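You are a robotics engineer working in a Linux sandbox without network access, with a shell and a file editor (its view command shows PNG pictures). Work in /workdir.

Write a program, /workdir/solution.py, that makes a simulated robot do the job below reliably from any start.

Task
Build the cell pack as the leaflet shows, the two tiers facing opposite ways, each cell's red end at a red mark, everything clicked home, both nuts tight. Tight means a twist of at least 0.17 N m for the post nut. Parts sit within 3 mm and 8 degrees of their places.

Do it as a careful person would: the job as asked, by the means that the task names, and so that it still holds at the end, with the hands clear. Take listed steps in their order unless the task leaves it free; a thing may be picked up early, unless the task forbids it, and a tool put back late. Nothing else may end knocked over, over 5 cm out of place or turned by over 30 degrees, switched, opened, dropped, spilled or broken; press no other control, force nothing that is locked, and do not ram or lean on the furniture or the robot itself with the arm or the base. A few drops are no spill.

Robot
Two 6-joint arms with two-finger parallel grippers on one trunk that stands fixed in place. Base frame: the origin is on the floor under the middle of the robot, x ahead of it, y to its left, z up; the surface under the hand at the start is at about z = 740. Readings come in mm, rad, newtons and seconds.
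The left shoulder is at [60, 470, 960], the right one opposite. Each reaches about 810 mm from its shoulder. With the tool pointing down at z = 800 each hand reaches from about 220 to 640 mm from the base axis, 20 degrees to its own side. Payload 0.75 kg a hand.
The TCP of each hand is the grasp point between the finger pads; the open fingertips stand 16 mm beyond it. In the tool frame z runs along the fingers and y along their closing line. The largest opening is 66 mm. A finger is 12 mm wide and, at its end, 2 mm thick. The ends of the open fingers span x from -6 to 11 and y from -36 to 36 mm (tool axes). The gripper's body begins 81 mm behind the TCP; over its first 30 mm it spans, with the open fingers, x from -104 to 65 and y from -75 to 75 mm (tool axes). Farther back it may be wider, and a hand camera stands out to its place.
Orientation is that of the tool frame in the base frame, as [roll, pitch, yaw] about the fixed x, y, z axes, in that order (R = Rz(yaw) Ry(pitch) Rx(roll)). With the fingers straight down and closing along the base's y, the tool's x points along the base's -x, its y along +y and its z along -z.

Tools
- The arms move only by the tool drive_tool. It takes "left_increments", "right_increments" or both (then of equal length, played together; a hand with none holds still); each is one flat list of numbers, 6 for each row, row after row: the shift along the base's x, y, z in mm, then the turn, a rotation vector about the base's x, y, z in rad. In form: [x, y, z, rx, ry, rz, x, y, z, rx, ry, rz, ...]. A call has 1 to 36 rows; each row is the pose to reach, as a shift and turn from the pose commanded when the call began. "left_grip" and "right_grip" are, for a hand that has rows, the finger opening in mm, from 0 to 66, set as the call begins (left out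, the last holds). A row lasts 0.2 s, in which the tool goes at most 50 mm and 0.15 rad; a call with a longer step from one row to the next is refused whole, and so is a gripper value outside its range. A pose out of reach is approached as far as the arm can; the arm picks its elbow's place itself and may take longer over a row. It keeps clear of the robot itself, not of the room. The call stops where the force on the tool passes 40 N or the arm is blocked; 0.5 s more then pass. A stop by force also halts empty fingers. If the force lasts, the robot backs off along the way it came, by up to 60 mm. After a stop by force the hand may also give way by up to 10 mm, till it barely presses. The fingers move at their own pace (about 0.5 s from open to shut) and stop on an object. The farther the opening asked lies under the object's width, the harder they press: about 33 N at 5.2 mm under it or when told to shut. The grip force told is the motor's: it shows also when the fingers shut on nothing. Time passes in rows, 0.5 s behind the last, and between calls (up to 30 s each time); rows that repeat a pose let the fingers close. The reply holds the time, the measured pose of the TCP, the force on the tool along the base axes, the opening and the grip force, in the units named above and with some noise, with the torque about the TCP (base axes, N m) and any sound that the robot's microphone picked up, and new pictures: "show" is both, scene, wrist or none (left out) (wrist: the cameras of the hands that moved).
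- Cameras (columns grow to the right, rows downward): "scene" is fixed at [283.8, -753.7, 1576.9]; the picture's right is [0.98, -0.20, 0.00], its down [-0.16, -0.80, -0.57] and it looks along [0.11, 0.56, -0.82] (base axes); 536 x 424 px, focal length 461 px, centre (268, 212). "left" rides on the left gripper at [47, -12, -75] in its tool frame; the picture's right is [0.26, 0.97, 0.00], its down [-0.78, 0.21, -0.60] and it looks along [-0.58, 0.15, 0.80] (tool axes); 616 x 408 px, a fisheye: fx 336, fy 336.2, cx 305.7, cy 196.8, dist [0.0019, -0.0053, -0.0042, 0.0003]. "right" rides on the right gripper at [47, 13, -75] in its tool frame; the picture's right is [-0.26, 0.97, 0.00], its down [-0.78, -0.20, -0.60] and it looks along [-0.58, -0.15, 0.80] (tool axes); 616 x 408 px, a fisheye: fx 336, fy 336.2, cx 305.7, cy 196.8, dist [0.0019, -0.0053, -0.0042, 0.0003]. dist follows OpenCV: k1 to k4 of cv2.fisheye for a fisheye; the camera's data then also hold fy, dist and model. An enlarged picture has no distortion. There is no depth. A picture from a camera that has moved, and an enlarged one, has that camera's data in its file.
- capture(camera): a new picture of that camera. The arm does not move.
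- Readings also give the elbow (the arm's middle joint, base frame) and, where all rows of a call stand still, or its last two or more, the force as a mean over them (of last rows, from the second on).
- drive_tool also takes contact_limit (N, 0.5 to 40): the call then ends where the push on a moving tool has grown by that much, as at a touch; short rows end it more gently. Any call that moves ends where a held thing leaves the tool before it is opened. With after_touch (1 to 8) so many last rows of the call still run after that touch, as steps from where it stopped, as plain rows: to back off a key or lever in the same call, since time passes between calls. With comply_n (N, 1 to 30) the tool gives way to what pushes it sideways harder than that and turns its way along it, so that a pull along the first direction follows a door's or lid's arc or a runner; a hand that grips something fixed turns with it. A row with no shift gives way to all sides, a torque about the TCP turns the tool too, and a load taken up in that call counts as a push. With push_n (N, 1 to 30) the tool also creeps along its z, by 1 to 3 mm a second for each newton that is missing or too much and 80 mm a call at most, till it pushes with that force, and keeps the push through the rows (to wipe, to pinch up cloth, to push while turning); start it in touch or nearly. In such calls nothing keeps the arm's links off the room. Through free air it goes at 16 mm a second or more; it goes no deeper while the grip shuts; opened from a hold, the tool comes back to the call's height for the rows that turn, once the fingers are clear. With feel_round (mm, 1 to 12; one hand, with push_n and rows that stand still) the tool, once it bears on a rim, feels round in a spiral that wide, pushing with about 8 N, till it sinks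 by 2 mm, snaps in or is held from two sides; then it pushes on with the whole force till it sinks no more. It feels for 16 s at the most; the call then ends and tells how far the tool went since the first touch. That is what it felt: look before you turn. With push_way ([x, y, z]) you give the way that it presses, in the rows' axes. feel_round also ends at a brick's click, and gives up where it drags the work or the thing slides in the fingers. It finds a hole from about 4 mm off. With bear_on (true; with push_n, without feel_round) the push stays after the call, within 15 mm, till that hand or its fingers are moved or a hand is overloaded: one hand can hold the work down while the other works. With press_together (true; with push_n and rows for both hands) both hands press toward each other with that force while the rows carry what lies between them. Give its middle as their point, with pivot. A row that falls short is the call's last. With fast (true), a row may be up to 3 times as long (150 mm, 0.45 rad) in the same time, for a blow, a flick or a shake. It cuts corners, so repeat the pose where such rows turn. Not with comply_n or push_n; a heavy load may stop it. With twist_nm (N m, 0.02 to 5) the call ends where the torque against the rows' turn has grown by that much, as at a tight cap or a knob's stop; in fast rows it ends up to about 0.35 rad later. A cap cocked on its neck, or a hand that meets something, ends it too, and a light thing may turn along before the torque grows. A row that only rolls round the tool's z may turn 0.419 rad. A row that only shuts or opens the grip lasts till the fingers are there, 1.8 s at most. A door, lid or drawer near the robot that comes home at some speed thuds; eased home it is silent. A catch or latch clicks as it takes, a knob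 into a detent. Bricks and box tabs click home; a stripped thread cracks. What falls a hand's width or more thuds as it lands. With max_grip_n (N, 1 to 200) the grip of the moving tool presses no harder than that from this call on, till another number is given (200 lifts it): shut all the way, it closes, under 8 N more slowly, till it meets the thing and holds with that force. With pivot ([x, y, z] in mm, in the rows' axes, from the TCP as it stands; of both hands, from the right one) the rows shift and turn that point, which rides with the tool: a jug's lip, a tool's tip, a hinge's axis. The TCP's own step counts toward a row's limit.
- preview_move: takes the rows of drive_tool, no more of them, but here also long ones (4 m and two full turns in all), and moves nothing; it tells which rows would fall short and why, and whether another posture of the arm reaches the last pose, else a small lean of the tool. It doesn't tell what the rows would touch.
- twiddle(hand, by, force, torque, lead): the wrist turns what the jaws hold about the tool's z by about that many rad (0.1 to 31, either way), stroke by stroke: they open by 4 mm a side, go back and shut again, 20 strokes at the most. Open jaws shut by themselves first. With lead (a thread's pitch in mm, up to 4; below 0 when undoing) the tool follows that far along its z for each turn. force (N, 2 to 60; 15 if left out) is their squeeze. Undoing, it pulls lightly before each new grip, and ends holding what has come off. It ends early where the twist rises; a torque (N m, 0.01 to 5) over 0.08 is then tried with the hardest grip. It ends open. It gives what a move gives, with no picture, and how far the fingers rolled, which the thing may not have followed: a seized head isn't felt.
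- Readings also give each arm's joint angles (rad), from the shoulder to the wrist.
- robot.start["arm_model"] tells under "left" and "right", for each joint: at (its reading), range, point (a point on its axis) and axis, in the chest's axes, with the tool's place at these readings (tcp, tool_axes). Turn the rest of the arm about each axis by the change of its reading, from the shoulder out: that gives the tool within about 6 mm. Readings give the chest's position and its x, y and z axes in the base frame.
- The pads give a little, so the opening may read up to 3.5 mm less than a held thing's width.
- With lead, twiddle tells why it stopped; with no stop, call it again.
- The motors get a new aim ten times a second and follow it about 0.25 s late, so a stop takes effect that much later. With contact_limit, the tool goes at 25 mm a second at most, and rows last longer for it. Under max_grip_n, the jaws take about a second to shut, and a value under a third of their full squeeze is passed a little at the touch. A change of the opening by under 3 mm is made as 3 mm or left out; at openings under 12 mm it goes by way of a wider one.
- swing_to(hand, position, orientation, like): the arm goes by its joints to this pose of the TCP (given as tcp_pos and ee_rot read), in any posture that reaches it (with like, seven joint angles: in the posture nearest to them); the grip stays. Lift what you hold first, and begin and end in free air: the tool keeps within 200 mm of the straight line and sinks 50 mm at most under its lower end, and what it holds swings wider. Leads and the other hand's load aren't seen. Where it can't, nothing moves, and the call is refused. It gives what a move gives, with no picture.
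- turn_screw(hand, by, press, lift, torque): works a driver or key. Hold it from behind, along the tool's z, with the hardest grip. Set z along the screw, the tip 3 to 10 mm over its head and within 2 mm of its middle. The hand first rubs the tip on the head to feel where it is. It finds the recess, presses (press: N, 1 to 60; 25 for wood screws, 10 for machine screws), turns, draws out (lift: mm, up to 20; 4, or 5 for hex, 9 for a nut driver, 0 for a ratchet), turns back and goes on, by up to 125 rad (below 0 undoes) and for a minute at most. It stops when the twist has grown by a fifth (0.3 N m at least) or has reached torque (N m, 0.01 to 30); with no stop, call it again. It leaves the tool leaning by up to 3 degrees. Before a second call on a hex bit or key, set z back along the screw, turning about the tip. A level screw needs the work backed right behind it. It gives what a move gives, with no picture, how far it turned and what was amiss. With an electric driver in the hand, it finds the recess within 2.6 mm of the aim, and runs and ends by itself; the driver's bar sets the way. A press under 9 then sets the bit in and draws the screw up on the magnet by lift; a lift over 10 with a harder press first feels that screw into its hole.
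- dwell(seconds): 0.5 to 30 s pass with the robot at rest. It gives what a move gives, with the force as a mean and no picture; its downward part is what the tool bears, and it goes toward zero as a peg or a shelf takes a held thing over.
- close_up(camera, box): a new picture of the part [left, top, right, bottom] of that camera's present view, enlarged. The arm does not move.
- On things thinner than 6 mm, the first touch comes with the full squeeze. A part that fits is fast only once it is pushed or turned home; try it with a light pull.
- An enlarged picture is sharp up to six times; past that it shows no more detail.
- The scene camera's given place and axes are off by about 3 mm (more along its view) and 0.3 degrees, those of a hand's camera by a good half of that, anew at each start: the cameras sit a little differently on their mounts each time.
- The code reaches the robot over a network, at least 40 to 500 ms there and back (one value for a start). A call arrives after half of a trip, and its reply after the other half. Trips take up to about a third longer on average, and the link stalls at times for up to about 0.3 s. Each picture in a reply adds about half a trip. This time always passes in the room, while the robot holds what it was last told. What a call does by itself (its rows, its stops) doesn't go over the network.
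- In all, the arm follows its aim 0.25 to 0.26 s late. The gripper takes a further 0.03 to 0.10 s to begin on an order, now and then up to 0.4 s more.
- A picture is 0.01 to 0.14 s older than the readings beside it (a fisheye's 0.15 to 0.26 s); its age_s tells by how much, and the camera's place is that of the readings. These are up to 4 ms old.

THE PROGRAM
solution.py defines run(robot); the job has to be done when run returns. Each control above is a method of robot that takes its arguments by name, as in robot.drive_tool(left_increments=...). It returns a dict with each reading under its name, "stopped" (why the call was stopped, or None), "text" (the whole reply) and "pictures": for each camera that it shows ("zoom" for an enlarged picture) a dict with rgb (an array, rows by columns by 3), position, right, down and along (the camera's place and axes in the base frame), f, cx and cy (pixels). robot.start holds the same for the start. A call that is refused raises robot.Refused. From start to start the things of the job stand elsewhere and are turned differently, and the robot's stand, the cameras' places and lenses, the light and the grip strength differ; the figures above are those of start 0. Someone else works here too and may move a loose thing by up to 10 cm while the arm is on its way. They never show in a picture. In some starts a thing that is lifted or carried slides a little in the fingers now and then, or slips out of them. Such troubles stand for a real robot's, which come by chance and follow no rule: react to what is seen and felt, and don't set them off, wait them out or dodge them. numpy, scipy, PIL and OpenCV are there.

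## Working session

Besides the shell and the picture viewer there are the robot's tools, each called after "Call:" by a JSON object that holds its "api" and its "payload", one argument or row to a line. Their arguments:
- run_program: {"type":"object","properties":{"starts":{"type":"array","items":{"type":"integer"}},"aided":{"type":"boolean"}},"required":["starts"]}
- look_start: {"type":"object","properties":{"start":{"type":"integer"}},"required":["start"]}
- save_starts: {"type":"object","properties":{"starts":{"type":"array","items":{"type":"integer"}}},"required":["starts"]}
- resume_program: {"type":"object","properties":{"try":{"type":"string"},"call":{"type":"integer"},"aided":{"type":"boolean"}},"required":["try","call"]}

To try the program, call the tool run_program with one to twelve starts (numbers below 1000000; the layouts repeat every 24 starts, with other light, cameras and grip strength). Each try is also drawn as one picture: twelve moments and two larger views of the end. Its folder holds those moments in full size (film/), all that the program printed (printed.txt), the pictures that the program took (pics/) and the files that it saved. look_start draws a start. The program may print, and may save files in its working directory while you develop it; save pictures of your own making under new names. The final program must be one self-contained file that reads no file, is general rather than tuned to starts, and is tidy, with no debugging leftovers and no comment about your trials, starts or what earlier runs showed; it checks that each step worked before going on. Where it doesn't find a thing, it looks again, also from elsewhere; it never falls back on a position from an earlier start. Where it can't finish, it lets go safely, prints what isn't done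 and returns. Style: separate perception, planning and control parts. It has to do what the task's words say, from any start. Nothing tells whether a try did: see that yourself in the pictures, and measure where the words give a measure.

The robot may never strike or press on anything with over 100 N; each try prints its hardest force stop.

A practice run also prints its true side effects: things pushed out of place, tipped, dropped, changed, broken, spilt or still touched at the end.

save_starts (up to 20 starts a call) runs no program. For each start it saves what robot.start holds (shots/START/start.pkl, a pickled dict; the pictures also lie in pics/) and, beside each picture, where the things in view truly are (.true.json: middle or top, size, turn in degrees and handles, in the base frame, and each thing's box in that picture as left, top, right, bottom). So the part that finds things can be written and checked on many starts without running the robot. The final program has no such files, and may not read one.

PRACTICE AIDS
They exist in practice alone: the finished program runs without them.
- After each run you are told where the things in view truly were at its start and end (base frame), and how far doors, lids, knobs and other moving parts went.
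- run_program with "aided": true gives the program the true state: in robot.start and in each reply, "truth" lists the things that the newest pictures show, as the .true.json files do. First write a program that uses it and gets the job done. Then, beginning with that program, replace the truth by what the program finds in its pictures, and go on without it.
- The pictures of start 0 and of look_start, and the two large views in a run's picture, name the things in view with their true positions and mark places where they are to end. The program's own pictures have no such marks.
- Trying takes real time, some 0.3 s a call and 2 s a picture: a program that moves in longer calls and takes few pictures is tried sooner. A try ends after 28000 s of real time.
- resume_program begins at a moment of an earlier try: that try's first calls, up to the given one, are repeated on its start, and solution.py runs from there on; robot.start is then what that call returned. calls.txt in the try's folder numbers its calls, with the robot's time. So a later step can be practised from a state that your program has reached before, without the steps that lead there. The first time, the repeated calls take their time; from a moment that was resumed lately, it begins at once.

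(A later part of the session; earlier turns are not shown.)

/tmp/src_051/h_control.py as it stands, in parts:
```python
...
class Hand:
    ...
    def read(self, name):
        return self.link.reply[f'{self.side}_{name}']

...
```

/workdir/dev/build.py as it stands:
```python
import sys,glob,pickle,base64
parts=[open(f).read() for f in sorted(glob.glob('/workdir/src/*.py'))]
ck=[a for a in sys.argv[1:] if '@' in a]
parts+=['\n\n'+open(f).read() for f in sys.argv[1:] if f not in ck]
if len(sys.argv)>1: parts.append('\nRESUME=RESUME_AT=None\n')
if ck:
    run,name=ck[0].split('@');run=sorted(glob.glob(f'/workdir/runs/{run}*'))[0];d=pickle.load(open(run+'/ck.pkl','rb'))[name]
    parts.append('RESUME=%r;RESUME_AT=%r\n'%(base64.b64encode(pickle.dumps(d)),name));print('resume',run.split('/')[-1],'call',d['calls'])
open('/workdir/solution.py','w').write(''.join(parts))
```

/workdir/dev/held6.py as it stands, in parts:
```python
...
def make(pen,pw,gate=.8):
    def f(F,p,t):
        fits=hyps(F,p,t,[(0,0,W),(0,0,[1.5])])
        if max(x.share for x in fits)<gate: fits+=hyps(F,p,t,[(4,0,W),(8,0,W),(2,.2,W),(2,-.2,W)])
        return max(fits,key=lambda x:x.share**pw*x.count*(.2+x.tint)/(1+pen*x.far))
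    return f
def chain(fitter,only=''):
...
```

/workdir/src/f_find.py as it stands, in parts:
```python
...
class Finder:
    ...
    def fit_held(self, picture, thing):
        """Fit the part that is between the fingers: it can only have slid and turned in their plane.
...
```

```bash
cd /workdir; cat src/g_plan.py src/e_world.py
```

```text
# =====================================================================================
# Planning
# =====================================================================================

HOVER = 35.0
ROW_SHIFT, ROW_TURN = 40.0, 0.135


def leaning(yaw, tilt=0.0, towards=0.0):
    """The tool's orientation: turned about the vertical, then tilted to point towards a heading."""
    return rot(np.array([np.sin(towards), -np.cos(towards), 0]) * tilt) @ rot(EZ * yaw) @ DOWN


ORIENTATIONS = np.array([leaning(yaw * DEG, tilt * DEG, towards * DEG) for yaw in range(0, 360, 15)
                         for tilt in range(0, 51, 10) for towards in range(0, 360 if tilt else 1, 30)])


def angles_to(turn, others):
    """The angles between an orientation and others."""
    return np.arccos(np.clip((np.einsum('nij,ij->n', others[:, :3, :3], turn[:3, :3]) - 1) / 2, -1, 1))


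def plan_view(arm, relief, target, wish, distance):
    """Joint angles that bring a point well into the camera's picture, with the tool turned about as wished."""
    camera, off_axis = arm.given_mount[:3, 3], 24 * DEG
    sight = unit(np.array([-np.sin(off_axis), -camera[1] / 150, np.cos(off_axis)]))
    unlike = angles_to(wish, ORIENTATIONS) + 2 * np.arccos(np.clip(ORIENTATIONS[:, :, 2] @ wish[:, 2], -1, 1))
    for far in distance * np.array([1, 1.25, 1.6, 2]):
        tools = poses(target - ORIENTATIONS @ (camera + far * sight), ORIENTATIONS)
        reached = np.flatnonzero(arm.slack(arm.joints(tools, 1, 0)) > 0.08)
        best = reached[np.argsort(unlike[reached])[:150]]
        free = best[relief.room(tools[best], hand_cloud(WIDEST, WIDEST), Relief.TRAVEL) > 10]
        if len(free):
            return arm.joints(tools[free[0]])
    return None


def plan_transit(arm, relief, start, goal, gaps, load=None):
    """Joint angles from start to goal, raised on the way so that the hand and its load (points on the tool) pass over everything."""
    plain = np.linspace(start, goal, 41)
    tools = arm.true_pose(plain)
    clouds = list(hand_cloud(*gaps))
    if load is not None:
        clouds[0] = np.vstack([clouds[0], load])
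    lack = np.maximum(-relief.room(tools, clouds, Relief.TRAVEL), 0)
    run = np.linalg.norm(np.diff(tools[:, :3, 3], axis=0), axis=1) + 100 * np.abs(np.diff(plain[:, 3:], axis=0)).max(1)
    run = np.r_[0, np.cumsum(run)]
    tools[:, 2, 3] += (lack - 0.5 * np.abs(run - run[:, None])).max(1)
    raised = np.clip(plain + wrap(arm.joints(tools) - plain), JOINT_LOW, JOINT_HIGH)
    return np.vstack([start, raised, goal])


def row_efforts(arm, path):
    """How many rows each step of a path of joint angles needs at the greatest speed."""
    tools = arm.read_pose(path)
    steps = np.array([between(a, b) for a, b in zip(tools, tools[1:])])
    return np.maximum(np.linalg.norm(steps[:, :3], axis=1) / ROW_SHIFT, np.linalg.norm(steps[:, 3:], axis=1) / ROW_TURN)


def paced(arm, path, pace=1.0):
    """A path cut into rows, at a share of the greatest speed, starting and ending gently."""
    effort = np.r_[0, np.cumsum(row_efforts(arm, path) + 1e-6)]
    counts = np.arange(1, int(effort[-1] / pace / 0.93) + 4)
    speeds = np.minimum(1, np.minimum(0.4 * counts, 0.3 * counts[::-1] - 0.15))
    return np.stack([np.interp(np.cumsum(speeds) / speeds.sum() * effort[-1], effort, joint) for joint in path.T], 1)


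LEANS = np.arange(-45, 46, 7.5) * DEG
GOOD_ENOUGH = 3.0
# The point before the pack round which parts are set down on their way.
FRONT = np.array([370, 0, MAT_Z])


def raised(places, height):
    return shift(z=height) @ places


@lru_cache(maxsize=None)
def grasps_of(kind):
    """The ways to hold a part: the tool's poses in its frame, the widths between the fingers, and how poor each hold is."""
    grasps = []
    for grip in kind.grips:
        for flip, lean, spot, depth in product((0, np.pi), LEANS, grip.spots, grip.depths):
            turn, tip = rot(EY * lean) @ rot(EZ * flip) @ DOWN, np.array([spot, 0, 5 * abs(np.sin(lean)) - depth])
            grasps.append((grip.frame @ pose(tip - turn @ [grip.centre, 0, TIP[2]], turn), grip.width,
                           grip.flaw + 0.02 * abs(spot) + 0.15 * (grip.depths[0] - depth)))
    return [np.array(column) for column in zip(*grasps)]


def reach_costs(arm, tools, rise, lean=0.0):
    """How awkward each pose of the tool is for the arm and its camera; inf where the arm can't come down to it."""
    tilt = np.arccos(np.clip(-tools[:, 2, 2], -1, 1))
    costs, some = np.full(len(tools), np.inf), np.flatnonzero(tilt < 68 * DEG)
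    low, high = arm.joints(tools[some], 1, lean), arm.joints(raised(tools[some], rise), 1, 2 * lean)
    slack = np.minimum(arm.slack(low), arm.slack(high)) - (np.abs(low - high).max(1) > 1)
    grazing = np.arccos(np.clip(tools[some, 2, :3] @ unit(arm.given_mount[:3, 3] - TIP), -1, 1))
    costs[some] = np.where(slack > 0.03, tilt[some] ** 2 + 2 * ramp(slack, 0.35, 0) ** 2 + ramp(grazing, 45 * DEG, 90 * DEG), np.inf)
    return costs


class Stances:
    """For each grasp of a part at a pose, with one arm: its cost, the best twin of that pose, the fingers' opening and the lift needed.

    The fingers open by one of `spreads` (mm, cost) beyond the part's width; the part may stay up to `give` above the pose.
    Turns of the tool that are like one of the `shunned` poses cost more.
    """

    PICKING, PUTTING = ((12, 0.0), (6, 0.8), (3.5, 2.5)), ((3.5, 0.0),)

    def __init__(self, arm, relief, kind, place, spreads, give=0.0, rise=HOVER, wanted=True, shunned=()):
        grasps, widths, _ = grasps_of(kind)
        twins = place @ kind.twins
        twin, grasp = np.nonzero(np.broadcast_to(wanted, (len(twins), len(grasps))))
        tools = twins[twin] @ grasps[grasp]
        reach = reach_costs(arm, tools, rise, 2 * DEG * (kind is NUT and spreads is self.PUTTING)) + 3 * tools[:, 2, 1] ** 2
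        reach += sum(2 * ramp(angles_to(tool, tools), 25 * DEG, 10 * DEG) for tool in shunned)
        table = np.full((len(spreads), len(twins), len(grasps), 2), np.inf)
        for width, (k, (spread, penalty)) in product(set(widths), enumerate(spreads)):
            some = np.flatnonzero(np.isfinite(reach) & (widths[grasp] == width))
            clouds = hand_cloud(width, width + spread)
            lift = np.maximum(-relief.room(tools[some], clouds, Relief.TIGHT), 0)
            some, lift = some[lift <= give], lift[lift <= give]
            cramped = np.clip(-relief.room(tools[some], clouds, Relief.AMPLE) - lift, 0, 10)
            table[k, twin[some], grasp[some]] = np.stack([reach[some] + penalty + 0.15 * cramped + 0.15 * lift, lift], 1)
        spread, twin = np.divmod(table[..., 0].reshape(-1, len(grasps)).argmin(0), len(twins))
        self.arm, self.kind, self.twins, self.openings = arm, kind, kind.twins[twin], widths + np.array(spreads)[spread, 0]
        self.costs, self.lifts = table[spread, twin, np.arange(len(grasps))].T
        self.place = place


class Transfer:
    """The best way for one arm to take a part from one stance to another."""

    def __init__(self, pick, put):
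        grasps, widths, flaws = grasps_of(pick.kind)
        costs = pick.costs + put.costs + flaws
        k = costs.argmin()
        self.arm, self.cost, self.number, self.grasp, self.width = pick.arm, costs[k], k, grasps[k], widths[k]
        self.pick_twin, self.opening, self.goal, self.put_twin = pick.twins[k], pick.openings[k], put.place, put.twins[k]
        self.pick, self.seat = pick, None


def cheapest(plans):
    return min((plan for plan in plans if plan is not None and np.isfinite(plan.cost)), key=lambda plan: plan.cost, default=None)


def pick_stances(arms, relief, thing):
    return [Stances(arm, relief, thing.kind, thing.place, Stances.PICKING, thing.shallowness, shunned=thing.setbacks) for arm in arms]


def seat_stances(arms, relief, seat, pack):
    """The stances in a seat. The more upright the hand, the surer its aim: a nut it has to hold from straight above, the cover nearly so."""
    tilts = np.arccos(np.clip(-grasps_of(seat.kind)[0][:, 2, 2], -1, 1))
    wanted = tilts < {NUT: 2, COVER: 46}.get(seat.kind, 180) * DEG
    stances = [Stances(arm, relief, seat.kind, pack @ seat.home, Stances.PUTTING, seat.give + 1.0, seat.entry + 25, wanted) for arm in arms]
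    least = min(tilts[np.isfinite(stance.costs)].min(initial=np.pi) for stance in stances)
    needless = (tilts > max(least, 15 * DEG) + DEG) & (seat.kind is COVER)
    for stance in stances:
        stance.costs = np.where(needless, np.inf, stance.costs + (seat.kind is not CELL) * tilts ** 2)
    return stances


def free_places(relief, kind, rests, near, count):
    """Poses in which a part can rest on level ground with room round it, at a number of spots near a point."""
    spots = corners(np.arange(282, 583, 12), np.arange(-600, 601, 12), [0])
    spots[:, 2] = relief.height(spots)
    spots = spots[np.isin(spots[:, 2].round(), (MAT_Z, TABLE_Z))]
    spots, places = spots[np.argsort(np.linalg.norm(spots[:, :2] - near[:2], axis=1))], []
    for rest in rests:
        turned = poses(np.zeros(3), turns(2, np.arange(0, 1 if kind is NUT and abs(rest[2, 2]) > 0.9 else 360, 30) * DEG))
        feet = thinned(apply(rest, kind.skin) * [1, 1, 0], 10) @ turned[:, :3, :3].transpose(0, 2, 1)
        fits = np.stack([(relief.height(spots[:, None] + foot, 18).max(1) < spots[:, 2] + 0.5)
                         & (relief.height(spots[:, None] + 0.6 * foot, -8).min(1) > spots[:, 2] - 0.5) for foot in feet], 1)
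        for _ in range(count):
            left = np.flatnonzero(fits.any(1))
            if len(left):
                k = left[fits[left[:8]].sum(1).argmax()]
                places += list(shift(*spots[k]) @ turned[fits[k]] @ rest)
                fits[np.linalg.norm(spots - spots[k], axis=1) < 55] = False
    return places


def transfer_to(picks, relief, place):
    return cheapest(Transfer(pick, Stances(pick.arm, relief, pick.kind, place, Stances.PICKING[:1], 1.0, wanted=np.isfinite(pick.costs)))
                    for pick in picks if np.isfinite(pick.costs).any())


def plan_stopover(picks, puts, relief, kind, direct):
    """The first of two transfers that take a part to its seat by way of a free place; unless `direct`, one that stands it up more."""
    plans, askew = [], 10 * np.arccos(np.clip(-grasps_of(kind)[0][:, 2, 2], -1, 1))
    rests = [rest for rest in kind.rests if kind is not NUT or rest[2, 2] > (0.9 if direct else -0.5)]
    for place in free_places(relief, kind, rests, FRONT, 7 if direct else 3):
        first = transfer_to(picks, relief, place)
        if first:
            onward = [(put.arm, put.costs if direct else askew) for put in puts]
            first.cost += min((Stances(arm, relief, kind, place, Stances.PICKING[:1], 1.0, wanted=np.isfinite(costs)).costs + costs).min()
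                              for arm, costs in onward)
            plans.append(first)
    return cheapest(plans)


def plan_removal(picks, relief, thing, rests, near):
    """A transfer of a part to a free place near a point, where it lies in one of some of its rests."""
    plans = []
    for place in free_places(relief, thing.kind, rests, near, 5):
        plan = transfer_to(picks, relief, place)
        if plan:
            step = between(thing.place @ plan.pick_twin, place @ plan.put_twin)
            plan.cost += np.linalg.norm(step[:3]) / 300 + 0.3 * np.linalg.norm(step[3:])
            plans.append(plan)
    return cheapest(plans)


def swept_by_base(start, goal, margin):
    """The room that the base takes on its way to a goal, with a margin there."""
    plate = corners(*PLATE_SPAN, (-40, 40))
    return Solid(np.vstack([apply(start, plate - 3 * np.sign(plate)), apply(goal, plate + margin * np.sign(plate) * [1, 1, 0])]), GROUND)


def plan_workplace(arms, world):
    """Where to slide the base so that each post is well within reach of an upright hand, and what is in the way of that."""
    base, mat, deck = (world.the(kind) for kind in (BASE, MAT, DECK))
    fixed = np.vstack([apply(mat.place, skin(MAT.shape[2:], 4.0)), apply(deck.place @ shift(y=8), DECK.skin)])
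    movable = [(thing, apply(thing.place, thing.kind.skin)) for thing in world.things if thing not in (base, mat, deck)]
    choices = []
    for x, y in product(np.arange(430, 531, 2.5), range(-72, 73, 6)):
        goal = flat(x, y, MAT_Z, heading(mat.place[:, 0]))
        tools = [pose(apply(goal, (0, arm.sign * POST_Y, POST_TOP + 15)), DOWN) for arm in arms]
        slack = min(arm.joints(tool, 1, 0)[2] - JOINT_LOW[2] for arm, tool in zip(arms, tools))
        spare = swept_by_base(base.place, goal, 0).distance(fixed).min() if slack > -0.2 else 0
        if spare > 0:
            narrow, wide = swept_by_base(base.place, goal, 10), swept_by_base(base.place, goal, 20)
            in_way = [thing for thing, points in movable if (narrow if thing.kind is HOLDER else wide).distance(points).min() < 2]
            choices.append((len(in_way) + 40 * max(0.45 - slack, 0) ** 2 + 0.5 * ramp(spare, 5, 0) + abs(y) / 50, goal, in_way))
    return min(choices, key=lambda choice: choice[0])[1:] if choices else (None, [])


def over_nut(nut, yaw):
    """The tool's pose for turning a nut on its post."""
    return flat(*nut.place[:3, 3], yaw) @ pose((-1.2, 0, 5.5 + TIP[2]), rot(EX * np.pi))


def fingertip_poses(spot, yaws):
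    """The tool's poses that have the fingertips' lowest corner at a spot, closing along its y turned by one of some yaws."""
    tools = []
    for yaw, lean in product(yaws, LEANS):
        turn = rot(EZ * yaw) @ rot(EY * lean) @ DOWN
        corner = TIP + 5 * EX * np.sign(-turn[2, 0]) * (abs(lean) > 0.01)
        tools.append(spot @ pose(-turn @ corner, turn))
    return np.array(tools)


def plan_push(arm, relief, top, gap, yaws, now):
    """The tool's pose in which the fingertips best press on the spot `top`."""
    tools = fingertip_poses(top, yaws)
    costs = np.array([2 * (1 + tool[2, 2]) + 0.1 * np.linalg.norm(between(now, tool)[3:]) for tool in tools])
    free = relief.room(raised(tools, 1), hand_cloud(gap, gap)[1:], Relief.TIGHT[1:]) >= 0
    costs += np.where(free, reach_costs(arm, tools, 25), np.inf)
    return tools[costs.argmin()] if np.isfinite(costs.min()) else None


def clearing_shifts(arms, relief, thing):
    """Shifts over free ground, at most one step down, that give the fingers more room round a cramped or leaning part; the best first."""
    def cost(step):
        spot = thing.middle + step
        place = shift(*spot[:2], relief.height(spot, -5)) @ lying
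        stances = [Stances(arm, relief, thing.kind, place, ((22, 0.0), (16, 0.7), (10, 2.0)), 1.0) for arm in arms]
        fall = max(points[:, 2].min() - relief.height(spot, -5), 0)
        return min((stance.costs + grasps_of(thing.kind)[2]).min() for stance in stances) + np.linalg.norm(step) / 80 + fall / 5

    axis = np.abs(thing.place[2, :3]).argmax()
    up = thing.place[:3, axis] * np.sign(thing.place[2, axis])
    lying = thing.kind.resting(spin(unit(np.cross(up, EZ)) * np.arccos(min(up[2], 1))) @ thing.place)
    lying = shift(*-apply(lying, thing.kind.shape[0].middle)[:2]) @ lying
    points = thing.middle + (apply(thing.place, thing.kind.skin) - thing.middle) * [0.9, 0.9, 1]
    ceiling, shares = np.maximum(points[:, 2] + 2, relief.height(points)), np.linspace(0, 1, 20)[:, None, None]
    steps = [rot(EZ * towards * DEG) @ EX * length for length in (14, 22, 32, 48, 70, 100, 140) for towards in range(0, 360, 15)]
    steps = [step for step in steps if (relief.height(points + shares * step) <= ceiling).all()
             and relief.height(thing.middle + step, -15) > points[:, 2].min() - 13]
    costs, worst = np.array([cost(step) for step in steps]), cost(np.zeros(3)) - 0.7 if up[2] > 0.95 else np.inf
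    return [steps[k] for k in np.argsort(costs) if costs[k] < worst]


class Shove:
    """How an arm shoves a small part by a `step`: with the fingertips a `gap` apart, from the pose `tool` just behind the part.

    They span a share `spread` of the part's width, and reach a `depth` below the top of its rear.
    """

    ROOM = (2, 1), (3, 1), (11, 4)

    def __init__(self, arm, relief, thing, step, spread, depth):
        way = flat(*thing.middle, heading(step))
        body = apply(inv(way) @ thing.place, skin(thing.kind.shape[:1], 2.0))
        rear = body[body[:, 0] < body[:, 0].min() + 7]
        self.arm, self.step, self.gap = arm, step + 3 * unit(step), float(max(round(spread * np.ptp(body[:, 1])), 3))
        clouds, part = hand_cloud(self.gap, self.gap), Relief([(thing.kind.shape, thing.place)])
        tools = fingertip_poses(way @ shift(rear[:, 0].min(), 0, rear[:, 2].max() - depth), (0, np.pi))
        for _ in range(15):
            tools[part.room(tools, clouds, self.ROOM) < 0, :3, 3] -= 2 * unit(step)
        costs = reach_costs(arm, tools, HOVER) + reach_costs(arm, shift(*self.step) @ tools, HOVER)
        for share in np.linspace(0, 1, 12):
            costs[relief.room(shift(*share * self.step) @ tools, clouds, self.ROOM) < 0] = np.inf
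        self.cost, self.tool = costs.min(), tools[costs.argmin()]


def plan_shove(arms, relief, thing):
    """The shove that best frees a cramped or leaning part; None if none is of use."""
    plans = (cheapest(Shove(arm, relief, thing, step, *manner) for arm in arms)
             for manner, step in product(((0.3, 6), (0, 6), (0, 3)), clearing_shifts(arms, relief, thing)))
    return next(filter(None, plans), None)


# =====================================================================================
# What is known of the room
# =====================================================================================

class Thing:
    """A part and its pose. It has a `seat` once it is in the pack, and a `landmark` while it serves the calibration.

    `evidence` is how well it has been seen, `failures` how often the work on it has gone wrong, and `eluded` whether a grip missed it.
    `setbacks` are the tool's poses from which it could not be seen or had.
    """

    def __init__(self, kind, place):
        self.kind, self.place = kind, place
        self.landmark, self.seat, self.held, self.clicked = None, None, False, False
        self.evidence, self.failures, self.eluded, self.setbacks = 0.0, 0, False, []

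    @property
    def loose(self):
        return not (self.seat or self.held)

    @property
    def shallowness(self):
        """By how much a grip on it may fall short of its depth: the more, the more often it could not be had."""
        return 1.0 + np.clip(self.failures - 1, 0, 3)

    @property
    def middle(self):
        return apply(self.place, self.kind.shape[0].middle)


class Relief:
    """The heights of the room's surfaces on a grid of 1 mm."""

    CORNER, SIZE = np.array([140, -800]), np.array([630, 1600])
    # For the fingertips, the shanks and the hand's body: the least room beside and under them, and what is ample.
    TIGHT, AMPLE, TRAVEL = ((1, 0.2), (3, 1), (11, 4)), ((4, 0.2), (7, 5), (20, 12)), ((14, 14), (16, 14), (24, 14))

    def __init__(self, bodies):
        self.layers = {0: np.zeros(self.SIZE, np.float32)}
        for solids, place in bodies:
            for solid in solids:
                self.add(solid, place)

    def add(self, solid, place):
        outline = apply(place, solid.points)[:, :2] - self.CORNER
        low, high = (np.clip(v, 0, self.SIZE).astype(int) for v in (np.ceil(outline.min(0)), outline.max(0) + 1))
        xs, ys = (np.arange(low[k], high[k], dtype=np.float32) + self.CORNER[k] - np.float32(place[k, 3]) for k in (0, 1))
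        top, bottom = np.float32(np.inf), np.float32(-np.inf)
        for (a, b, c), d in zip(solid.planes[:, :3] @ place[:3, :3].T, solid.planes[:, 3]):
            level = np.add.outer(np.float32(a) * xs + np.float32(d), np.float32(b) * ys) / np.float32(-c if abs(c) > 1e-5 else -1e-5)
            top, bottom = (top, np.maximum(bottom, level)) if c < -1e-5 else (np.minimum(top, level), bottom)
        window = self.layers[0][low[0]:high[0], low[1]:high[1]]
        np.maximum(window, np.where(top >= bottom, top + np.float32(place[2, 3]), 0), out=window)

    def height(self, points, radius=0):
        """The highest surface within a radius of each point, or with a radius below 0 the lowest."""
        if radius not in self.layers:
            spread = cv2.dilate if radius > 0 else cv2.erode
            self.layers[radius] = spread(self.layers[0], np.ones((2 * abs(radius) + 1,) * 2, np.uint8))
        rows, columns = (np.clip(points[..., k] - (self.CORNER[k] - 0.5), 0, self.SIZE[k] - 1).astype(np.intp) for k in (0, 1))
        return self.layers[radius][rows, columns]

    def room(self, tools, clouds, margins):
        """For each pose of the tool, by how much the clouds of points on it could sink before one lacks its margins."""
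        least = np.full(len(tools), np.inf)
        for cloud, (beside, under) in zip(clouds, margins):
            for k in range(0, len(tools), 200):
                some = tools[k:k + 200].astype(np.float32)
                points = cloud.astype(np.float32) @ some[:, :3, :3].transpose(0, 2, 1) + some[:, None, :3, 3]
                least[k:k + 200] = np.minimum(least[k:k + 200], (points[..., 2] - self.height(points, beside)).min(1) - under)
        return least


class World:
    def __init__(self):
        self.things, self.tops = [], (None, None)
        self.unseen = [([box((150, 770), (-800, 800), (TABLE_Z, 822), GROUND)], np.eye(4))]

    def add(self, kind, place):
        self.things.append(Thing(kind, place))
        return self.things[-1]

    def all(self, kind):
        return [thing for thing in self.things if thing.kind is kind]

    def the(self, kind):
        return next(iter(self.all(kind)), None)

    def loose(self, kind):
        return [thing for thing in self.all(kind) if thing.loose]

    def complete(self):
        return all(len(self.all(kind)) >= count for kind, count in STOCK.items())

    def pack(self):
        """The base and all that has been put into it, from the bottom up."""
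        return [self.the(BASE)] + sorted((thing for thing in self.things if thing.seat), key=lambda thing: LEAFLET.index(thing.seat))

    def pack_shape(self):
        return BASE.shape + [solid for thing in self.pack()[1:] if thing.kind is not COVER for solid in thing.seat.shape]

    def seated_in(self, seat):
        return next((thing for thing in self.things if thing.seat is seat), None)

    def used_up(self, kind):
        return all(self.seated_in(seat) for seat in LEAFLET if seat.kind is kind)

    def seat_fallen(self):
        """Count a loose part that has fallen into an empty seat as put there, unless it has been found astray before."""
        for seat in LEAFLET:
            home = self.the(BASE).place @ seat.home
            for thing, twin in product(self.loose(seat.kind), seat.kind.twins):
                off = apply(thing.place @ twin, seat.guides) - apply(home, seat.guides)
                inside = np.abs(off[:, :2]).max() < 3 and -4 < off[:, 2].min() and off[:, 2].max() < seat.entry - seat.bite
                if inside and thing.place[2, 2] > 0.8 and not thing.failures and not self.seated_in(seat):
                    thing.seat, thing.place = seat, home

    def on_pack(self, thing):
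        x, y, _ = apply(inv(self.the(BASE).place), thing.middle)
        return abs(x) < PLATE_SPAN[0][1] + 8 and abs(y) < PLATE_SPAN[1][1] + 8

    def platforms(self):
        """The relief of the large parts, on which small ones may lie."""
        bodies = [(thing.kind.shape, thing.place) for thing in self.things if thing.seat or (thing.kind in LARGE and not thing.held)]
        key = [place.round(1).tobytes() for _, place in bodies]
        if key != self.tops[0]:
            self.tops = key, Relief(bodies)
        return self.tops[1]

    def move_pack(self, place):
        for thing in self.pack():
            thing.place = place @ thing.seat.home if thing.seat else place

    def bodies(self, without=()):
        return [(thing.kind.shape, thing.place) for thing in self.things if thing not in without]

    def relief(self, without=(), reserved=()):
        return Relief(self.bodies(without) + self.unseen + list(reserved) + [(STAND_SHAPE, np.eye(4))]
                      + [(SURROUNDINGS, mat.place) for mat in self.all(MAT)])
```

```bash
cd /workdir; sed -n 235,300p src/f_find.py; cat dev/held6.py dev/hooks.py dev/x6.py
```

```text
    def track_pack(self, picture, reach=4.0):
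        """Measure where the pack stands. Returns whether it was found."""
        pack = self.world.pack()
        shape, others, place = self.world.pack_shape(), self.world.bodies(without=pack), pack[0].place
        fit = Fit(flat(*place[:2, 3], MAT_Z, heading(place[:, 0])))
        for limit, spread in ((reach, [5, 5, 1, 0.005, 0.005, 0.03]), (1.5, [2, 2, 2, 0.01, 0.01, 0.02])):
            fit = fit_shape([picture], shape, fit.place, spread, others, limit)
        if fit.share > 0.5 and fit.count > 40:
            self.world.move_pack(fit.place)
            return True
        return False

    def fit_held(self, picture, thing):
        """Fit the part that is between the fingers: it can only have slid and turned in their plane.

        The clear cover has so many edges that it seems to fit wherever it is tried, so it is tried only where it was.
        """
        def fitted(slid, turned, reaches=(4, 1.5)):
            about = shift(*apply(picture.tool, TIP))
            fit = Fit(shift(z=-slid) @ about @ spin(axes[:, 1] * turned) @ inv(about) @ thing.place)
            for reach in reaches:
                fit = fit_shape([picture], kind.shape, fit.place, [2, 1, 1, 0.03, 0.1, 0.03], others, reach, 5, axes)
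            return fit

        kind, others, axes = thing.kind, self.neighbours(thing.middle, [thing]), picture.tool[:3, :3]
        fits = [fitted(0, 0), fitted(0, 0, [1.5])]
        if max(fit.share for fit in fits) < kind.convincing + 0.1 and kind is not COVER:
            fits += [fitted(*slip) for slip in ((4, 0), (8, 0), (2, 0.2), (2, -0.2))]
        return max(fits, key=lambda fit: fit.share * fit.count * (0.2 + self.tinted_share(picture, kind, fit.place, others)[0]))

    def fit_seated(self, picture, thing, above=0.0):
        """Fit a part that is in its seat or about a height above it. Returns the fit, and the part's pose in the seat's frame."""
        home, others = self.world.the(BASE).place @ thing.seat.home, self.neighbours(thing.middle, [thing])
        fits = [fit_shape([picture], thing.kind.shape, shift(z=z) @ home, [0.3, 0.3, 4, 0.02, 0.02, 0.01], others, 2.5, 5)
                for z in {0.0, above / 2, above}]
        best = max(fits, key=lambda fit: fit.share)
        return best, inv(home) @ best.place

    def open_side(self, picture, cover):
        """Light through the cover's open side crosses one wall only. Returns how much bluer it is through its top than through its foot."""
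        view, (width, length, height) = inv(picture.camera), COVER_SIZE
        pixels = corners(np.arange(0, picture.width, 4), np.arange(0, picture.height, 4), [0])[:, :2]
        rays, rgb = picture.rays(pixels), picture.sample(pixels, cv2.blur(picture.rgb, (5, 5))) + 1.0
        behind = cast(picture.screens + [(solids, view @ at) for solids, at in self.world.bodies([cover])], rays)[1]

        def through(solids):
            return np.isfinite(cast([(solids, view @ cover.place)], rays)[0])

        def face(z, inset):
            return through([mark(around(0, width - inset), around(0, length - inset), z, SMOKE)])

        blue = np.full(len(pixels), np.nan)
        for ground in (MAT_BLUE, WOOD):
            over = (behind == ground).all(1)
            if (over & ~through(COVER.shape)).sum() > 100:
                tint = np.log(rgb[:, 2] / rgb[:, 0])
                blue[over] = tint[over] - np.median(tint[over & ~through(COVER.shape)])
        foot, top = (blue[face(z, 6) & ~face(height - z, 0) & np.isfinite(blue)] for z in (0, height))
        squarely = abs(unit(cover.middle - picture.camera[:3, 3]) @ cover.place[:3, 2])
        return ramp(squarely, 0.25, 0.5) * (np.quantile(top, 0.75) - np.quantile(foot, 0.75)) if min(len(foot), len(top)) > 40 else 0.0

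    def bare_grounds(self, picture):
        """Masks of the pixels that show no known thing: over the table and mat together, over the mat, and over the table."""
        mat, size = self.world.the(MAT), (picture.width, picture.height)
        pixels = np.stack(np.meshgrid(np.arange(1.5, picture.width, 4), np.arange(1.5, picture.height, 4)), -1)
exec(open("/workdir/dev/held5.py").read().rsplit("\nif __name__",1)[0])
def hyps(F,p,t,H):
    kind,others,axes=t.kind,F.neighbours(t.middle,[t]),p.tool[:3,:3];about=shift(*apply(p.tool,TIP));out=[]
    for slid,turned,reaches in H:
        fit=Fit(shift(z=-slid)@about@spin(axes[:,1]*turned)@inv(about)@t.place)
        for r in reaches: fit=fit_shape([p],kind.shape,fit.place,[2,1,1,.03,.1,.03],others,r,5,axes)
        fit.tint=F.tinted_share(p,kind,fit.place,others)[0];d=between(t.place,fit.place);fit.far=np.linalg.norm(d[:3])+20*np.linalg.norm(d[3:]);out.append(fit)
    return out
W=(4,1.5)
def make(pen,pw,gate=.8):
    def f(F,p,t):
        fits=hyps(F,p,t,[(0,0,W),(0,0,[1.5])])
        if max(x.share for x in fits)<gate: fits+=hyps(F,p,t,[(4,0,W),(8,0,W),(2,.2,W),(2,-.2,W)])
        return max(fits,key=lambda x:x.share**pw*x.count*(.2+x.tint)/(1+pen*x.far))
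    return f
def chain(fitter,only=''):
    R={};T={}
    for key,seq in S:
        if len(seq)<3 or not key[1].startswith(only): continue
        L=inv(seq[0][0].tool)@seq[0][2].place;row=[];T[key]=[]
        for p,w,t in seq[:4]:
            keep=t.place;t.place=p.tool@L;f=fitter(Finder(w,[p.arm]),p,t);d=inv(t.place)@f.place;t.place=keep
            s=np.sign((inv(L)[:3,2])[0]);tip=apply(d,(0,0,-BLADE))-(0,0,-BLADE);L=inv(p.tool)@f.place
            T[key].append((f.share,s*tip[0],tip[2],s*six(np.eye(4),d)[4]));row.append('%.2f %4.1f %4.1f %4.1f'%T[key][-1])
        R[key]=' | '.join(row)
    for k in R:
        a=np.abs(T[k])
        if a[:2,1:3].max()>1.3 or a[2:,1].max()>3 or a[2:,2].max()>1.6: print('  ',k[0][:3],k[0][9:].rjust(3),k[1][0],R[k])
import pickle,time,traceback,sys
np.set_printoptions(precision=2,suppress=True,linewidth=200)
OUT=open('log.txt','w',buffering=1);PICS=[];DEV={'calls':0,'t':0}
def log(*a): print('%5.0f c%d'%(DEV['t'],DEV['calls']),*[('%.2f'%x if isinstance(x,(float,np.floating)) else x) for x in a],file=OUT)
def hook(owner,name):
    def deco(f):
        old=getattr(owner,name);setattr(owner,name,lambda *a,**k:f(old,*a,**k))
    return deco
def six(a,b): return between(a,b)*[1,1,1,57.3,57.3,57.3]
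@hook(Link,'call')
def _(old,self,tool,**k):
    self.reply['stopped']=None;r=old(self,tool,**k);DEV['calls']+=1;DEV['t']=r['t']
    if r['stopped']: log('STOPPED',tool,r['stopped'][:110])
    return r
@hook(Hand,'picture')
def _(old,self):
    c=DEV['calls'];p=keep(old,self)
    if DEV['calls']>c+1: log('  unsteady',DEV['calls']-c)
    return p
@hook(Hand,'close_up')
def _(old,*a): return keep(old,*a)
def keep(old,self,*a,**k):
    p=old(self,*a,**k);p.number=DEV['calls']
    d={k:v for k,v in p.__dict__.items() if k not in('screens','_channels','arm','rgb')};d.update(png=cv2.imencode('.png',p.rgb)[1],side=self.side,errors=self.arm.errors.copy(),given=self.arm.given_mount.copy())
    if 'W' in DEV: d['world']=[(t.kind.name,t.place.copy(),t.seat and t.seat.name) for t in DEV['W'].world.things]
    PICS.append(d);return p
@hook(Finder,'sight')
def _(old,self,picture,thing,*a,**k):
    b=thing.place;r=old(self,picture,thing,*a,**k);f=DEV.get('fit')
    log('sight',picture.arm.side[0],thing.kind.name,'FAIL' if r is None else '%.2f %d innov %s'%(f.share,f.count,six(b,f.place)));return r
@hook(Finder,'fit_level')
def _(old,*a,**k): DEV['fit']=old(*a,**k);return DEV['fit']
def dump(w):
    pickle.dump(dict(trace=TRACE,pics=PICS,arms={s:(h.arm.errors,h.arm.given_mount) for s,h in w.hands.items()},world=[(t.kind.name,t.place,t.seat and t.seat.name) for t in w.world.things]),open('dev.pkl','wb'))

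import base64,zlib
KINDS={k.name:k for k in (MAT,BASE,HOLDER,DECK,CELL,NUT,YELLOW_FUSE,GREEN_FUSE,PLUG,COVER)}
SEATS={s.name:s for s in LEAFLET}
def desc(t): return '%s(%.0f %.0f %.0f y%.0f e%.0f)'%(t.kind.name[:4],*t.middle,heading(t.place[:,0 if t.kind in(CELL,NUT,BASE,HOLDER,DECK,MAT) else 1])/DEG,t.evidence)
CKS={}
def checkpoint(job,name):
    w=job.worker;T=w.world.things
    d=dict(calls=DEV['calls'],reply={k:np.array(v).tolist() for k,v in w.link.reply.items() if k not in('pictures','truth','arm_model','text')},parked=[h.side for h in w.parked],
      things=[(t.kind.name,{**t.__dict__,'kind':None,'seat':t.seat and t.seat.name,'landmark':None}) for t in T],
      hands={s:dict({k:v for k,v in h.__dict__.items() if k not in('link','arm','lens','held','plan','lost')},held=h.held and T.index(h.held),arm=(h.arm.given_mount,h.arm.errors),lens={**h.lens.__dict__,'rgb':None}) for s,h in w.hands.items()})
    CKS[name]=d;pickle.dump(CKS,open('ck.pkl','wb'));log('== checkpoint',name)
def restore(robot):
    d=pickle.loads(base64.b64decode(RESUME));w=Worker.__new__(Worker);w.link=Link(robot);w.link.reply={**d['reply'],**w.link.reply};w.world=World();w.world.unseen=[];w.hands={}
    for n,t in d['things']: x=w.world.add(KINDS[n],None);x.__dict__.update(t,kind=KINDS[n],seat=t['seat'] and SEATS[t['seat']])
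    for s,v in d['hands'].items():
        h=w.hands[s]=Hand.__new__(Hand);h.__dict__.update(v,plan=None,lost=[],link=w.link,arm=Arm(s,v['arm'][0]),lens=Picture.__new__(Picture),held=v['held'] and w.world.things[v['held']]);h.arm.errors=v['arm'][1];h.lens.__dict__.update(v['lens'])
    w.arms=[h.arm for h in w.hands.values()];w.finder=Finder(w.world,w.arms);w.parked={w.hands[s] for s in d['parked']};DEV['calls']=d['calls']
    j=Job.__new__(Job);j.worker,j.world,j.arms=w,w.world,[h.arm for h in w.hands.values()];w.sweeps=0;return j
def tilt(t): return np.arccos(np.clip(-t[2,2],-1,1))/DEG
@hook(Link,'call')
def _(old,self,tool,**k):
    r=old(self,tool,**k);x=[l for l in r.get('text','').split('\n') if l and not l.startswith(('t:','left','right','chest','stops so','stopped in'))]
    if x and tool!='close_up' and 'show' not in k: log('  text',x)
    return r
@hook(Worker,'approach')
def _(old,self,thing,plan):
    b=thing.place;log('approach',plan.arm.side[0],desc(thing),'cost',plan.cost,'tilts %.0f %.0f'%(tilt(b@plan.pick_twin@plan.grasp),tilt(plan.goal@plan.put_twin@plan.grasp)),'w',plan.width,plan.opening,'to',plan.seat.name if plan.seat else plan.goal[:3,3])
    r=old(self,thing,plan);log('  seen',six(b,thing.place),'ok' if r is not None else 'REPLAN');return r
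@hook(Worker,'grasp')
def _(old,self,hand,thing,plan,tool):
    try: old(self,hand,thing,plan,tool)
    finally: log('  grasp miss',six(tool,hand.tool),'gap',hand.gap,hand.read('grip_force'))
@hook(Finder,'fit_held')
def _(old,self,p,thing,*a):
    f=old(self,p,thing,*a);R=np.kron(np.eye(2),p.tool[:3,:3].T);log('  held',f.share,f.count,R@six(thing.place,f.place));return f
@hook(Finder,'track_pack')
def _(old,self,p,*a):
    b=self.world.the(BASE).place;r=old(self,p,*a);n=self.world.the(BASE).place;log('  pack',r,six(b,n),n[:3,3]);return r
@hook(Hand,'align')
def _(old,self,goal,pts,*a):
    c=DEV['calls'];b=self.miss(self.on_arc(goal,pts),pts)[0];r=old(self,goal,pts,*a);log('  align %.2f -> %.2f in %d, above %.1f'%(b,r,DEV['calls']-c,self.miss(goal,pts)[1]));return r
@hook(Hand,'sink')
def _(old,self,depth,pts):
    b=self.tool;r=old(self,depth,pts);log('  sink',depth,apply(self.tool,pts).mean(0)-apply(b,pts).mean(0),'F',self.read('force'));return r
@hook(Hand,'press')
def _(old,self,goal,pt,forces):
    b=self.tool;c=DEV['calls'];old(self,goal,pt,forces);log('  press',forces[min(DEV['calls']-c-2,len(forces)-1)],apply(self.tool,pt)-apply(goal,pt),'from',apply(b,pt)-apply(goal,pt),'tilt%.0f'%tilt(goal),TRACE[-2][4][:3].round())
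@hook(Worker,'release')
def _(old,self,hand,*a):
    t=hand.held;old(self,hand,*a);log('  released',desc(t),'in pack',six(np.eye(4),inv(self.world.the(BASE).place)@t.place),'gap',hand.gap)
def truth(w,*names):
    T=w.link.reply.get('truth',[]);b=[t for t in T if t['name']=='pack base']
    return ['%s %s y%s t%s z%s'%(t['name'][-6:],t['centre'][:2],t['yaw'],t['tilt'],t['foot_top_z']) for t in T if 'cell' not in t['name'][-6:] and (not b or np.linalg.norm(np.subtract(t['centre'],b[0]['centre']))<115)]
@hook(Finder,'open_side')
def _(old,*a): r=old(*a);log('  open side',r);return r
@hook(Finder,'measure')
def _(old,self,p,t): f=old(self,p,t);log('  measure',t.kind.name,f.share,f.count,six(t.place,f.place));return f
def weigh(hand):
    q0=hand.q;band=STICKING+LOADED_FRICTION*hand.arm.loads(q0);b=q0+DROOP*hand.arm.loads(q0);out=[]
    for s in (1,-1,1,-1):
        amp=(band+0.03)*s*np.array([1,-1,1,1,1,1])
        hand.command(list(np.linspace(hand.aim,b+amp,8)[1:])+[b+amp]*2);q=hand.q
        out.append(hand.aim-q-DROOP*hand.arm.loads(q))
    out=np.array(out);pt=apply(hand.load,hand.held.kind.shape[0].middle) if hand.held else TIP
    log('  weigh',hand.held and hand.held.kind.name,'mid',out.mean(0)*1000,'half',(out[::2].mean(0)-out[1::2].mean(0))*500,'per N',hand.arm.rates(q0,[pt])[0,:,2]/STIFFNESS)
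    hand.follow([q0])
TRACE=[]
@hook(Hand,'command')
def _(old,self,*a,**k):
    r=old(self,*a,**k);TRACE.append((DEV['calls'],self.side,self.aim.copy(),self.q,np.r_[self.read('force'),self.read('wrist_torque')],self.held and self.held.kind.name,np.array(a[0])));return r
@hook(Finder,'fit_seated')
def _(old,self,p,t,*a): f,at=old(self,p,t,*a);log('  seated',t.kind.name,f.share,f.count,six(np.eye(4),at));return f,at
@hook(Worker,'enter')
def _(old,self,hand,seat,offset,feeling):
    r=old(self,hand,seat,offset,feeling);log('  enter',seat.name,offset,r[:,2],'aside %.1f'%np.linalg.norm(r[:,:2],axis=1).max(),'' if seat.admits(r) else '!!');return r
@hook(Worker,'shove')
def _(old,self,t): d=desc(t);r=old(self,t);log('!! shoved',d,r,*[desc(x) for x in self.world.loose(t.kind)][-2:]);return r
_plan_shove=plan_shove
def plan_shove(*a):
    p=_plan_shove(*a)
    if p: log('!! shove',p.arm.side[0],p.step,'gap',p.gap,'tilt%.0f'%tilt(p.tool),apply(p.tool,TIP))
    return p
@hook(Worker,'tighten')
def _(old,*a): r=old(*a);log('  twist',r,'idle',a[-1]);return r
@hook(Failed,'__init__')
def _(old,self,m): old(self,m);log('FAILED',m)
for _n in ('clarify','look_for','relocate'):
    hook(Worker,_n)(lambda old,self,t,n=_n:(log('!!',n,desc(t)),old(self,t))[1])
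@hook(Worker,'survey')
def _(old,self,*a): log('!! survey 0',a[0]);r=old(self,*a);log('  surveyed',len(r),len(self.world.things));return r
@hook(Finder,'search_cover')
def _(old,*a): r=old(*a);log('  covers',['%.2f(%.0f %.0f %.0f)'%(s,*apply(p,COVER.shape[0].middle)) for s,p in r[:4]]);return r
@hook(Hand,'let_go')
def _(old,self): log('  let go',self.held.kind.name,self.gap);return old(self)
@hook(Hand,'feel')
def _(old,self): b=self.tool;old(self);log('  !feel',six(b,self.tool))
SKIP=STOP=None
def run(robot):
    j=restore(robot) if RESUME else Job(robot);w=DEV['W']=j.worker
    steps=[('looked',j.look_around),('near',j.draw_base_near)]+[(s.name,lambda s=s:j.fill(s)) for s in LEAFLET if s.kind is not SKIP]+[('away',j.withdraw)]
    if RESUME: steps=steps[[n for n,f in steps].index(RESUME_AT)+1:]
    try:
        for n,f in steps:
            if not j.persist(f,j.recover,6): j.persist(j.withdraw,j.free_hands,4);raise Failed(n)
            checkpoint(j,n)
            if n==STOP: break
            if n=='looked': log(*[desc(t) for t in w.world.things])
        print('built')
    except Failed as e: print('gave up at',n)
    except Exception: log(traceback.format_exc());print('crash',traceback.format_exc()[-300:])
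    finally: dump(w)
```

```bash
cd /workdir; cp /tmp/src_051/b_parts.py src/b_parts.py; cat dev/held5.py; cat dev/held.py | head -40; ls /tmp/held_*; cat dev/pf.py dev/pr.py
```

```text
exec(open('/workdir/dev/held2.py').read().split("if __name__")[0])
S=[];last=None
for run,p,w,t in loadheld(globals().get('HELD','gree')):
    G=[int(l.split()[1][1:]) for l in open(f'/workdir/runs/{run}/log.txt') if 'grasp miss' in l]
    key=(run,t.kind.name,max(g for g in G if g<p.number))
    if not S or S[-1][0]!=key: S.append((key,[]))
    last=p.number;S[-1][1].append((p,w,t))
def evaluate(fitter,show=1.0,n=2):
    out=[]
    for key,seq in S:
        if len(seq)<3: continue
        L0=inv(seq[0][0].tool)@seq[0][2].place;row=[]
        for p,w,t in seq[:n]:
            keep=t.place;t.place=p.tool@L0;f=fitter(Finder(w,[p.arm]),p,t);d=inv(t.place)@f.place;t.place=keep
            s=np.sign((inv(L0)[:3,2])[0]);tip=apply(d,(0,0,-BLADE))-(0,0,-BLADE)
            row.append([f.share,s*tip[0],tip[2],s*six(np.eye(4),d)[4]])
        out.append((key,np.array(row)))
    for col in ('yellow','green'):
        a=np.array([r for k,r in out if col in k[1]]);d=a[:,1]-a[:,0]
        print(col,len(a),'share',a[...,0].mean().round(2),'median',np.median(a[...,1:],(0,1)),'mad',np.median(np.abs(a[...,1:]-np.median(a[...,1:],(0,1))),(0,1)),'rms step',np.sqrt((d[:,1:]**2).mean(0)))
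    for k,r in out:
        if np.abs(r[:,1]).max()>show or np.abs(r[:,3]).max()>2.5: print('  ',k[0][:3],k[0][9:],k[1][:1],*r)
if __name__=='__main__': evaluate(lambda F,p,t:F.fit_held(p,t))
# held.py KIND RUN... : every hypothesis of the held fits
exec(open('/workdir/dev/lib.py').read())
def helds(run,names):
    d=sorted(glob.glob(f'/workdir/runs/{run}*'))[0];T=pickle.load(open(d+'/dev.pkl','rb'))['trace'];H={t[0]:t[5] for t in T}
    A,pics,W=loadrun(run,False)
    for p in pics:
        n=H.get(p.number-1)
        if p.dist is None and n in names:
            w=mkworld(p.world);t=min(w.all(KINDS[n]),key=lambda t:np.linalg.norm(t.middle-p.tool[:3,3]))
            if np.linalg.norm(t.middle-p.tool[:3,3])<40: yield p,w,t,A
if __name__=='__main__':
  out=[]
  for run in [r.split('/')[-1] for a in sys.argv[2:] for r in sorted(glob.glob(f'/workdir/runs/{a}*'))]:
    for p,w,t,A in helds(run,sys.argv[1].split(',')):
        p._channels=None;out.append((run,{k:v for k,v in p.__dict__.items() if k!='png'},w.things.index(t)))
  import copy
  for run,d,k in out: d['arm']=(d['arm'].side,d['arm'].given_mount,d['arm'].errors);d['screens']=None;d['rgb']=cv2.imencode('.png',d['rgb'])[1]
  pickle.dump(out,open('/tmp/held_%s.pkl'%sys.argv[1][:4],'wb'));print(len(out))
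/tmp/held_gree.pkl
/tmp/held_loose.pkl
/tmp/held_plug.pkl
/tmp/held_yell.pkl
# pf.py NAME RUN... : per-step joint torques during presses
exec(open('/workdir/dev/lib.py').read())
import re
name=sys.argv[1];rows=[]
for a in sys.argv[2:]:
  for run in sorted(glob.glob(f'/workdir/runs/{a}*')):
    try: L=open(run+'/log.txt').read().split('\n');D=pickle.load(open(run+'/dev.pkl','rb'))
    except Exception as e: continue
    A={}
    for s,(e,g) in D['arms'].items(): A[s]=Arm(s,g);A[s].errors=e
    T={t[0]:t for t in D['trace']}
    for i,l in enumerate(L):
        if f'enter {name}' in l and '!!' not in l:
            nx=L[i+1:i+5];p=[x for x in nx if ' press ' in x]
            if not p: continue
            c0=int(l.split()[1][1:]);c1=int(p[0].split()[1][1:]);ok=any('heard' in x for x in nx);tilt=int(re.search(r'tilt(\d+)',p[0])[1])
            tr=[T[c] for c in range(c0-1,c1+1) if c in T];s=tr[0][1];arm=A[s];t0=arm.true_pose(tr[0][3]);pt=np.array([3.6,0,9.])
            out=[]
            for c,_,aim,q,F,held,aims in tr[1:]:
                tau=(aim-q-DROOP*arm.loads(q))*STIFFNESS;J=arm.rates(q,[pt])[0]/1000;w=1/((STICKING+LOADED_FRICTION*arm.loads(q))*STIFFNESS)
                f=np.linalg.lstsq(J*w[:,None],tau*w,rcond=None)[0]
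                d=apply(arm.true_pose(q),pt)-apply(t0,pt)
                out.append('%4.1f %4.1f(%3.0f%3.0f%3.0f)'%(d[0],-d[2],f[0],f[1],-f[2]))
            rows.append((tilt,run.split('/')[3][:3]+run.split('/')[3][9:].rjust(3),s[0],'ok ' if ok else 'NO ','|'.join(out)))
    del D
for r in sorted(rows): print(*r)
import re,sys,glob
name=sys.argv[1];rows=[]
for a in sys.argv[2:]:
  for f in sorted(glob.glob(f'/workdir/runs/{a}*/log.txt')):
    L=open(f).read().split('\n')
    for i,l in enumerate(L):
        if f'enter {name}' in l and '!!' not in l:
            nx=[x for x in L[i+1:i+5] if ' press ' in x or 'heard' in x or 'let go' in x]
            p=[x for x in nx if ' press ' in x]
            if p: rows.append((int(re.search(r'tilt(\d+)',p[0])[1]),f.split('/')[3][:3]+f.split('/')[3][9:],[x for x in L[:i] if 'approach' in x][-1].split()[3],any('heard' in x for x in nx),l.split('0.00')[-1],p[0].split('press')[1]))
for r in sorted(rows): print(*r)
```

```bash
cd /workdir; python3 dev/build.py dev/hooks.py dev/x6.py >/dev/null; cat > /tmp/h7.py <<'E'
import sys
HELD=sys.argv[1]
exec(open('/workdir/dev/held6.py').read())
print(HELD,len(S),set(k[1] for k,_ in S))
print('src');chain(lambda F,p,t:F.fit_held(p,t))
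print('rank');chain(make(.05,2))
E
(time python3 /tmp/h7.py gree > /tmp/o_g.txt 2>&1) 2>&1 | grep real & (python3 /tmp/h7.py plug > /tmp/o_p.txt 2>&1); wait; cat /tmp/o_g.txt /tmp/o_p.txt
```

```text
real	1m0.507s
gree 70 {'yellow fuse', 'green fuse'}
src
   050  81 g 0.99 -0.2  0.1  0.2 | 0.86  0.9 -2.8  1.1 | 0.91  0.3  0.3 -0.5
   050  83 g 0.99  0.6  0.5 -0.8 | 1.00 -0.0 -0.2  0.4 | 0.90 10.0  2.6 -19.0 | 0.92 -4.7 -1.7 13.0
   051 107 y 0.85  1.9  0.7 -3.3 | 0.90 -0.0 -0.2  0.2 | 0.99 -3.5 -1.3  8.9
   051 107 g 0.91  2.5  1.7 -1.2 | 0.98  0.8  0.0 -3.6 | 0.97 -2.2 -0.2  5.3 | 0.99  2.6  3.2 -3.7
   051 109 g 0.99 -0.0 -0.1 -0.8 | 0.79  0.3 -3.0  2.5 | 0.98 -0.0 -0.0  0.1 | 0.75  1.1  1.1  0.8
   051 111 g 0.97  3.4  0.2 -2.4 | 0.98  0.0 -0.0  0.1 | 0.99 -0.1 -0.1  0.3
   051 118 g 0.93 -0.4 -0.5  0.0 | 0.75  1.0 -2.7  1.0 | 0.95  0.2  0.2  0.0 | 0.98  1.7  1.4 -3.0
   051  96 g 0.88  4.4 -0.0 -5.1 | 0.96  0.1 -0.1  0.0 | 0.47  1.1  0.9  0.9 | 0.87  6.8  2.8 -8.2
rank
   050  81 g 0.99 -0.1  0.1  0.2 | 0.86  0.9 -2.8  1.1 | 0.91  0.3  0.3 -0.5
   050  83 g 0.99  0.6  0.5 -0.5 | 1.00  0.0 -0.1  0.0 | 0.90 10.0  2.6 -19.0 | 0.94 -4.7 -1.7 13.0
   051 107 y 0.85  1.9  0.7 -3.3 | 0.90 -0.0 -0.2  0.2 | 0.99 -3.5 -1.3  8.9
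   051 107 g 0.91  2.5  1.7 -1.2 | 0.98  0.8  0.0 -3.6 | 0.97 -2.2 -0.2  5.3 | 0.99  2.6  3.2 -3.7
   051 111 g 0.97  3.4  0.2 -2.4 | 0.98  0.0 -0.0  0.1 | 0.99 -0.1 -0.1  0.3
   051 118 g 0.93 -0.4 -0.5  0.0 | 0.75  1.0 -2.7  1.0 | 0.95  0.2  0.2  0.0 | 0.98  1.7  1.4 -3.0
   051  96 g 0.88  4.4 -0.0 -5.1 | 0.96  0.1 -0.1  0.0 | 0.47  1.1  0.9  0.9 | 0.87  6.8  2.8 -8.2
plug 40 {'plug'}
src
   050  77 p 0.97  1.4 -1.0  0.1 | 0.97  0.0 -0.5  0.9 | 0.98  0.3  0.0 -0.8
   050  78 p 0.91  4.4 -1.3 -3.9 | 1.00 -0.0 -0.2  0.3 | 0.92  0.1 -0.0 -0.1
   050  87 p 0.94  1.5  0.3 -0.3 | 0.91 -0.1 -0.1  0.5 | 0.96  0.4 -0.2  0.3 | 0.99  0.3  0.1 -0.8
   051 107 p 0.96  1.3 -1.4 -0.2 | 0.98  0.1 -0.0  0.1 | 1.00 -0.1  0.0  0.5
rank
   050  77 p 0.97  1.4 -1.0  0.1 | 0.97  0.0 -0.5  0.9 | 0.98  0.3  0.0 -0.8
   050  78 p 0.91  4.4 -1.3 -3.9 | 1.00 -0.0 -0.2  0.3 | 0.92  0.1 -0.0 -0.1
   050  87 p 0.94  1.5  0.3 -0.3 | 0.91 -0.1 -0.1  0.5 | 0.96  0.4 -0.2  0.3 | 0.99  0.3  0.1 -0.8
   051 107 p 0.96  1.3 -1.4 -0.2 | 0.98  0.1 -0.0  0.1 | 1.00 -0.1  0.0  0.5
```

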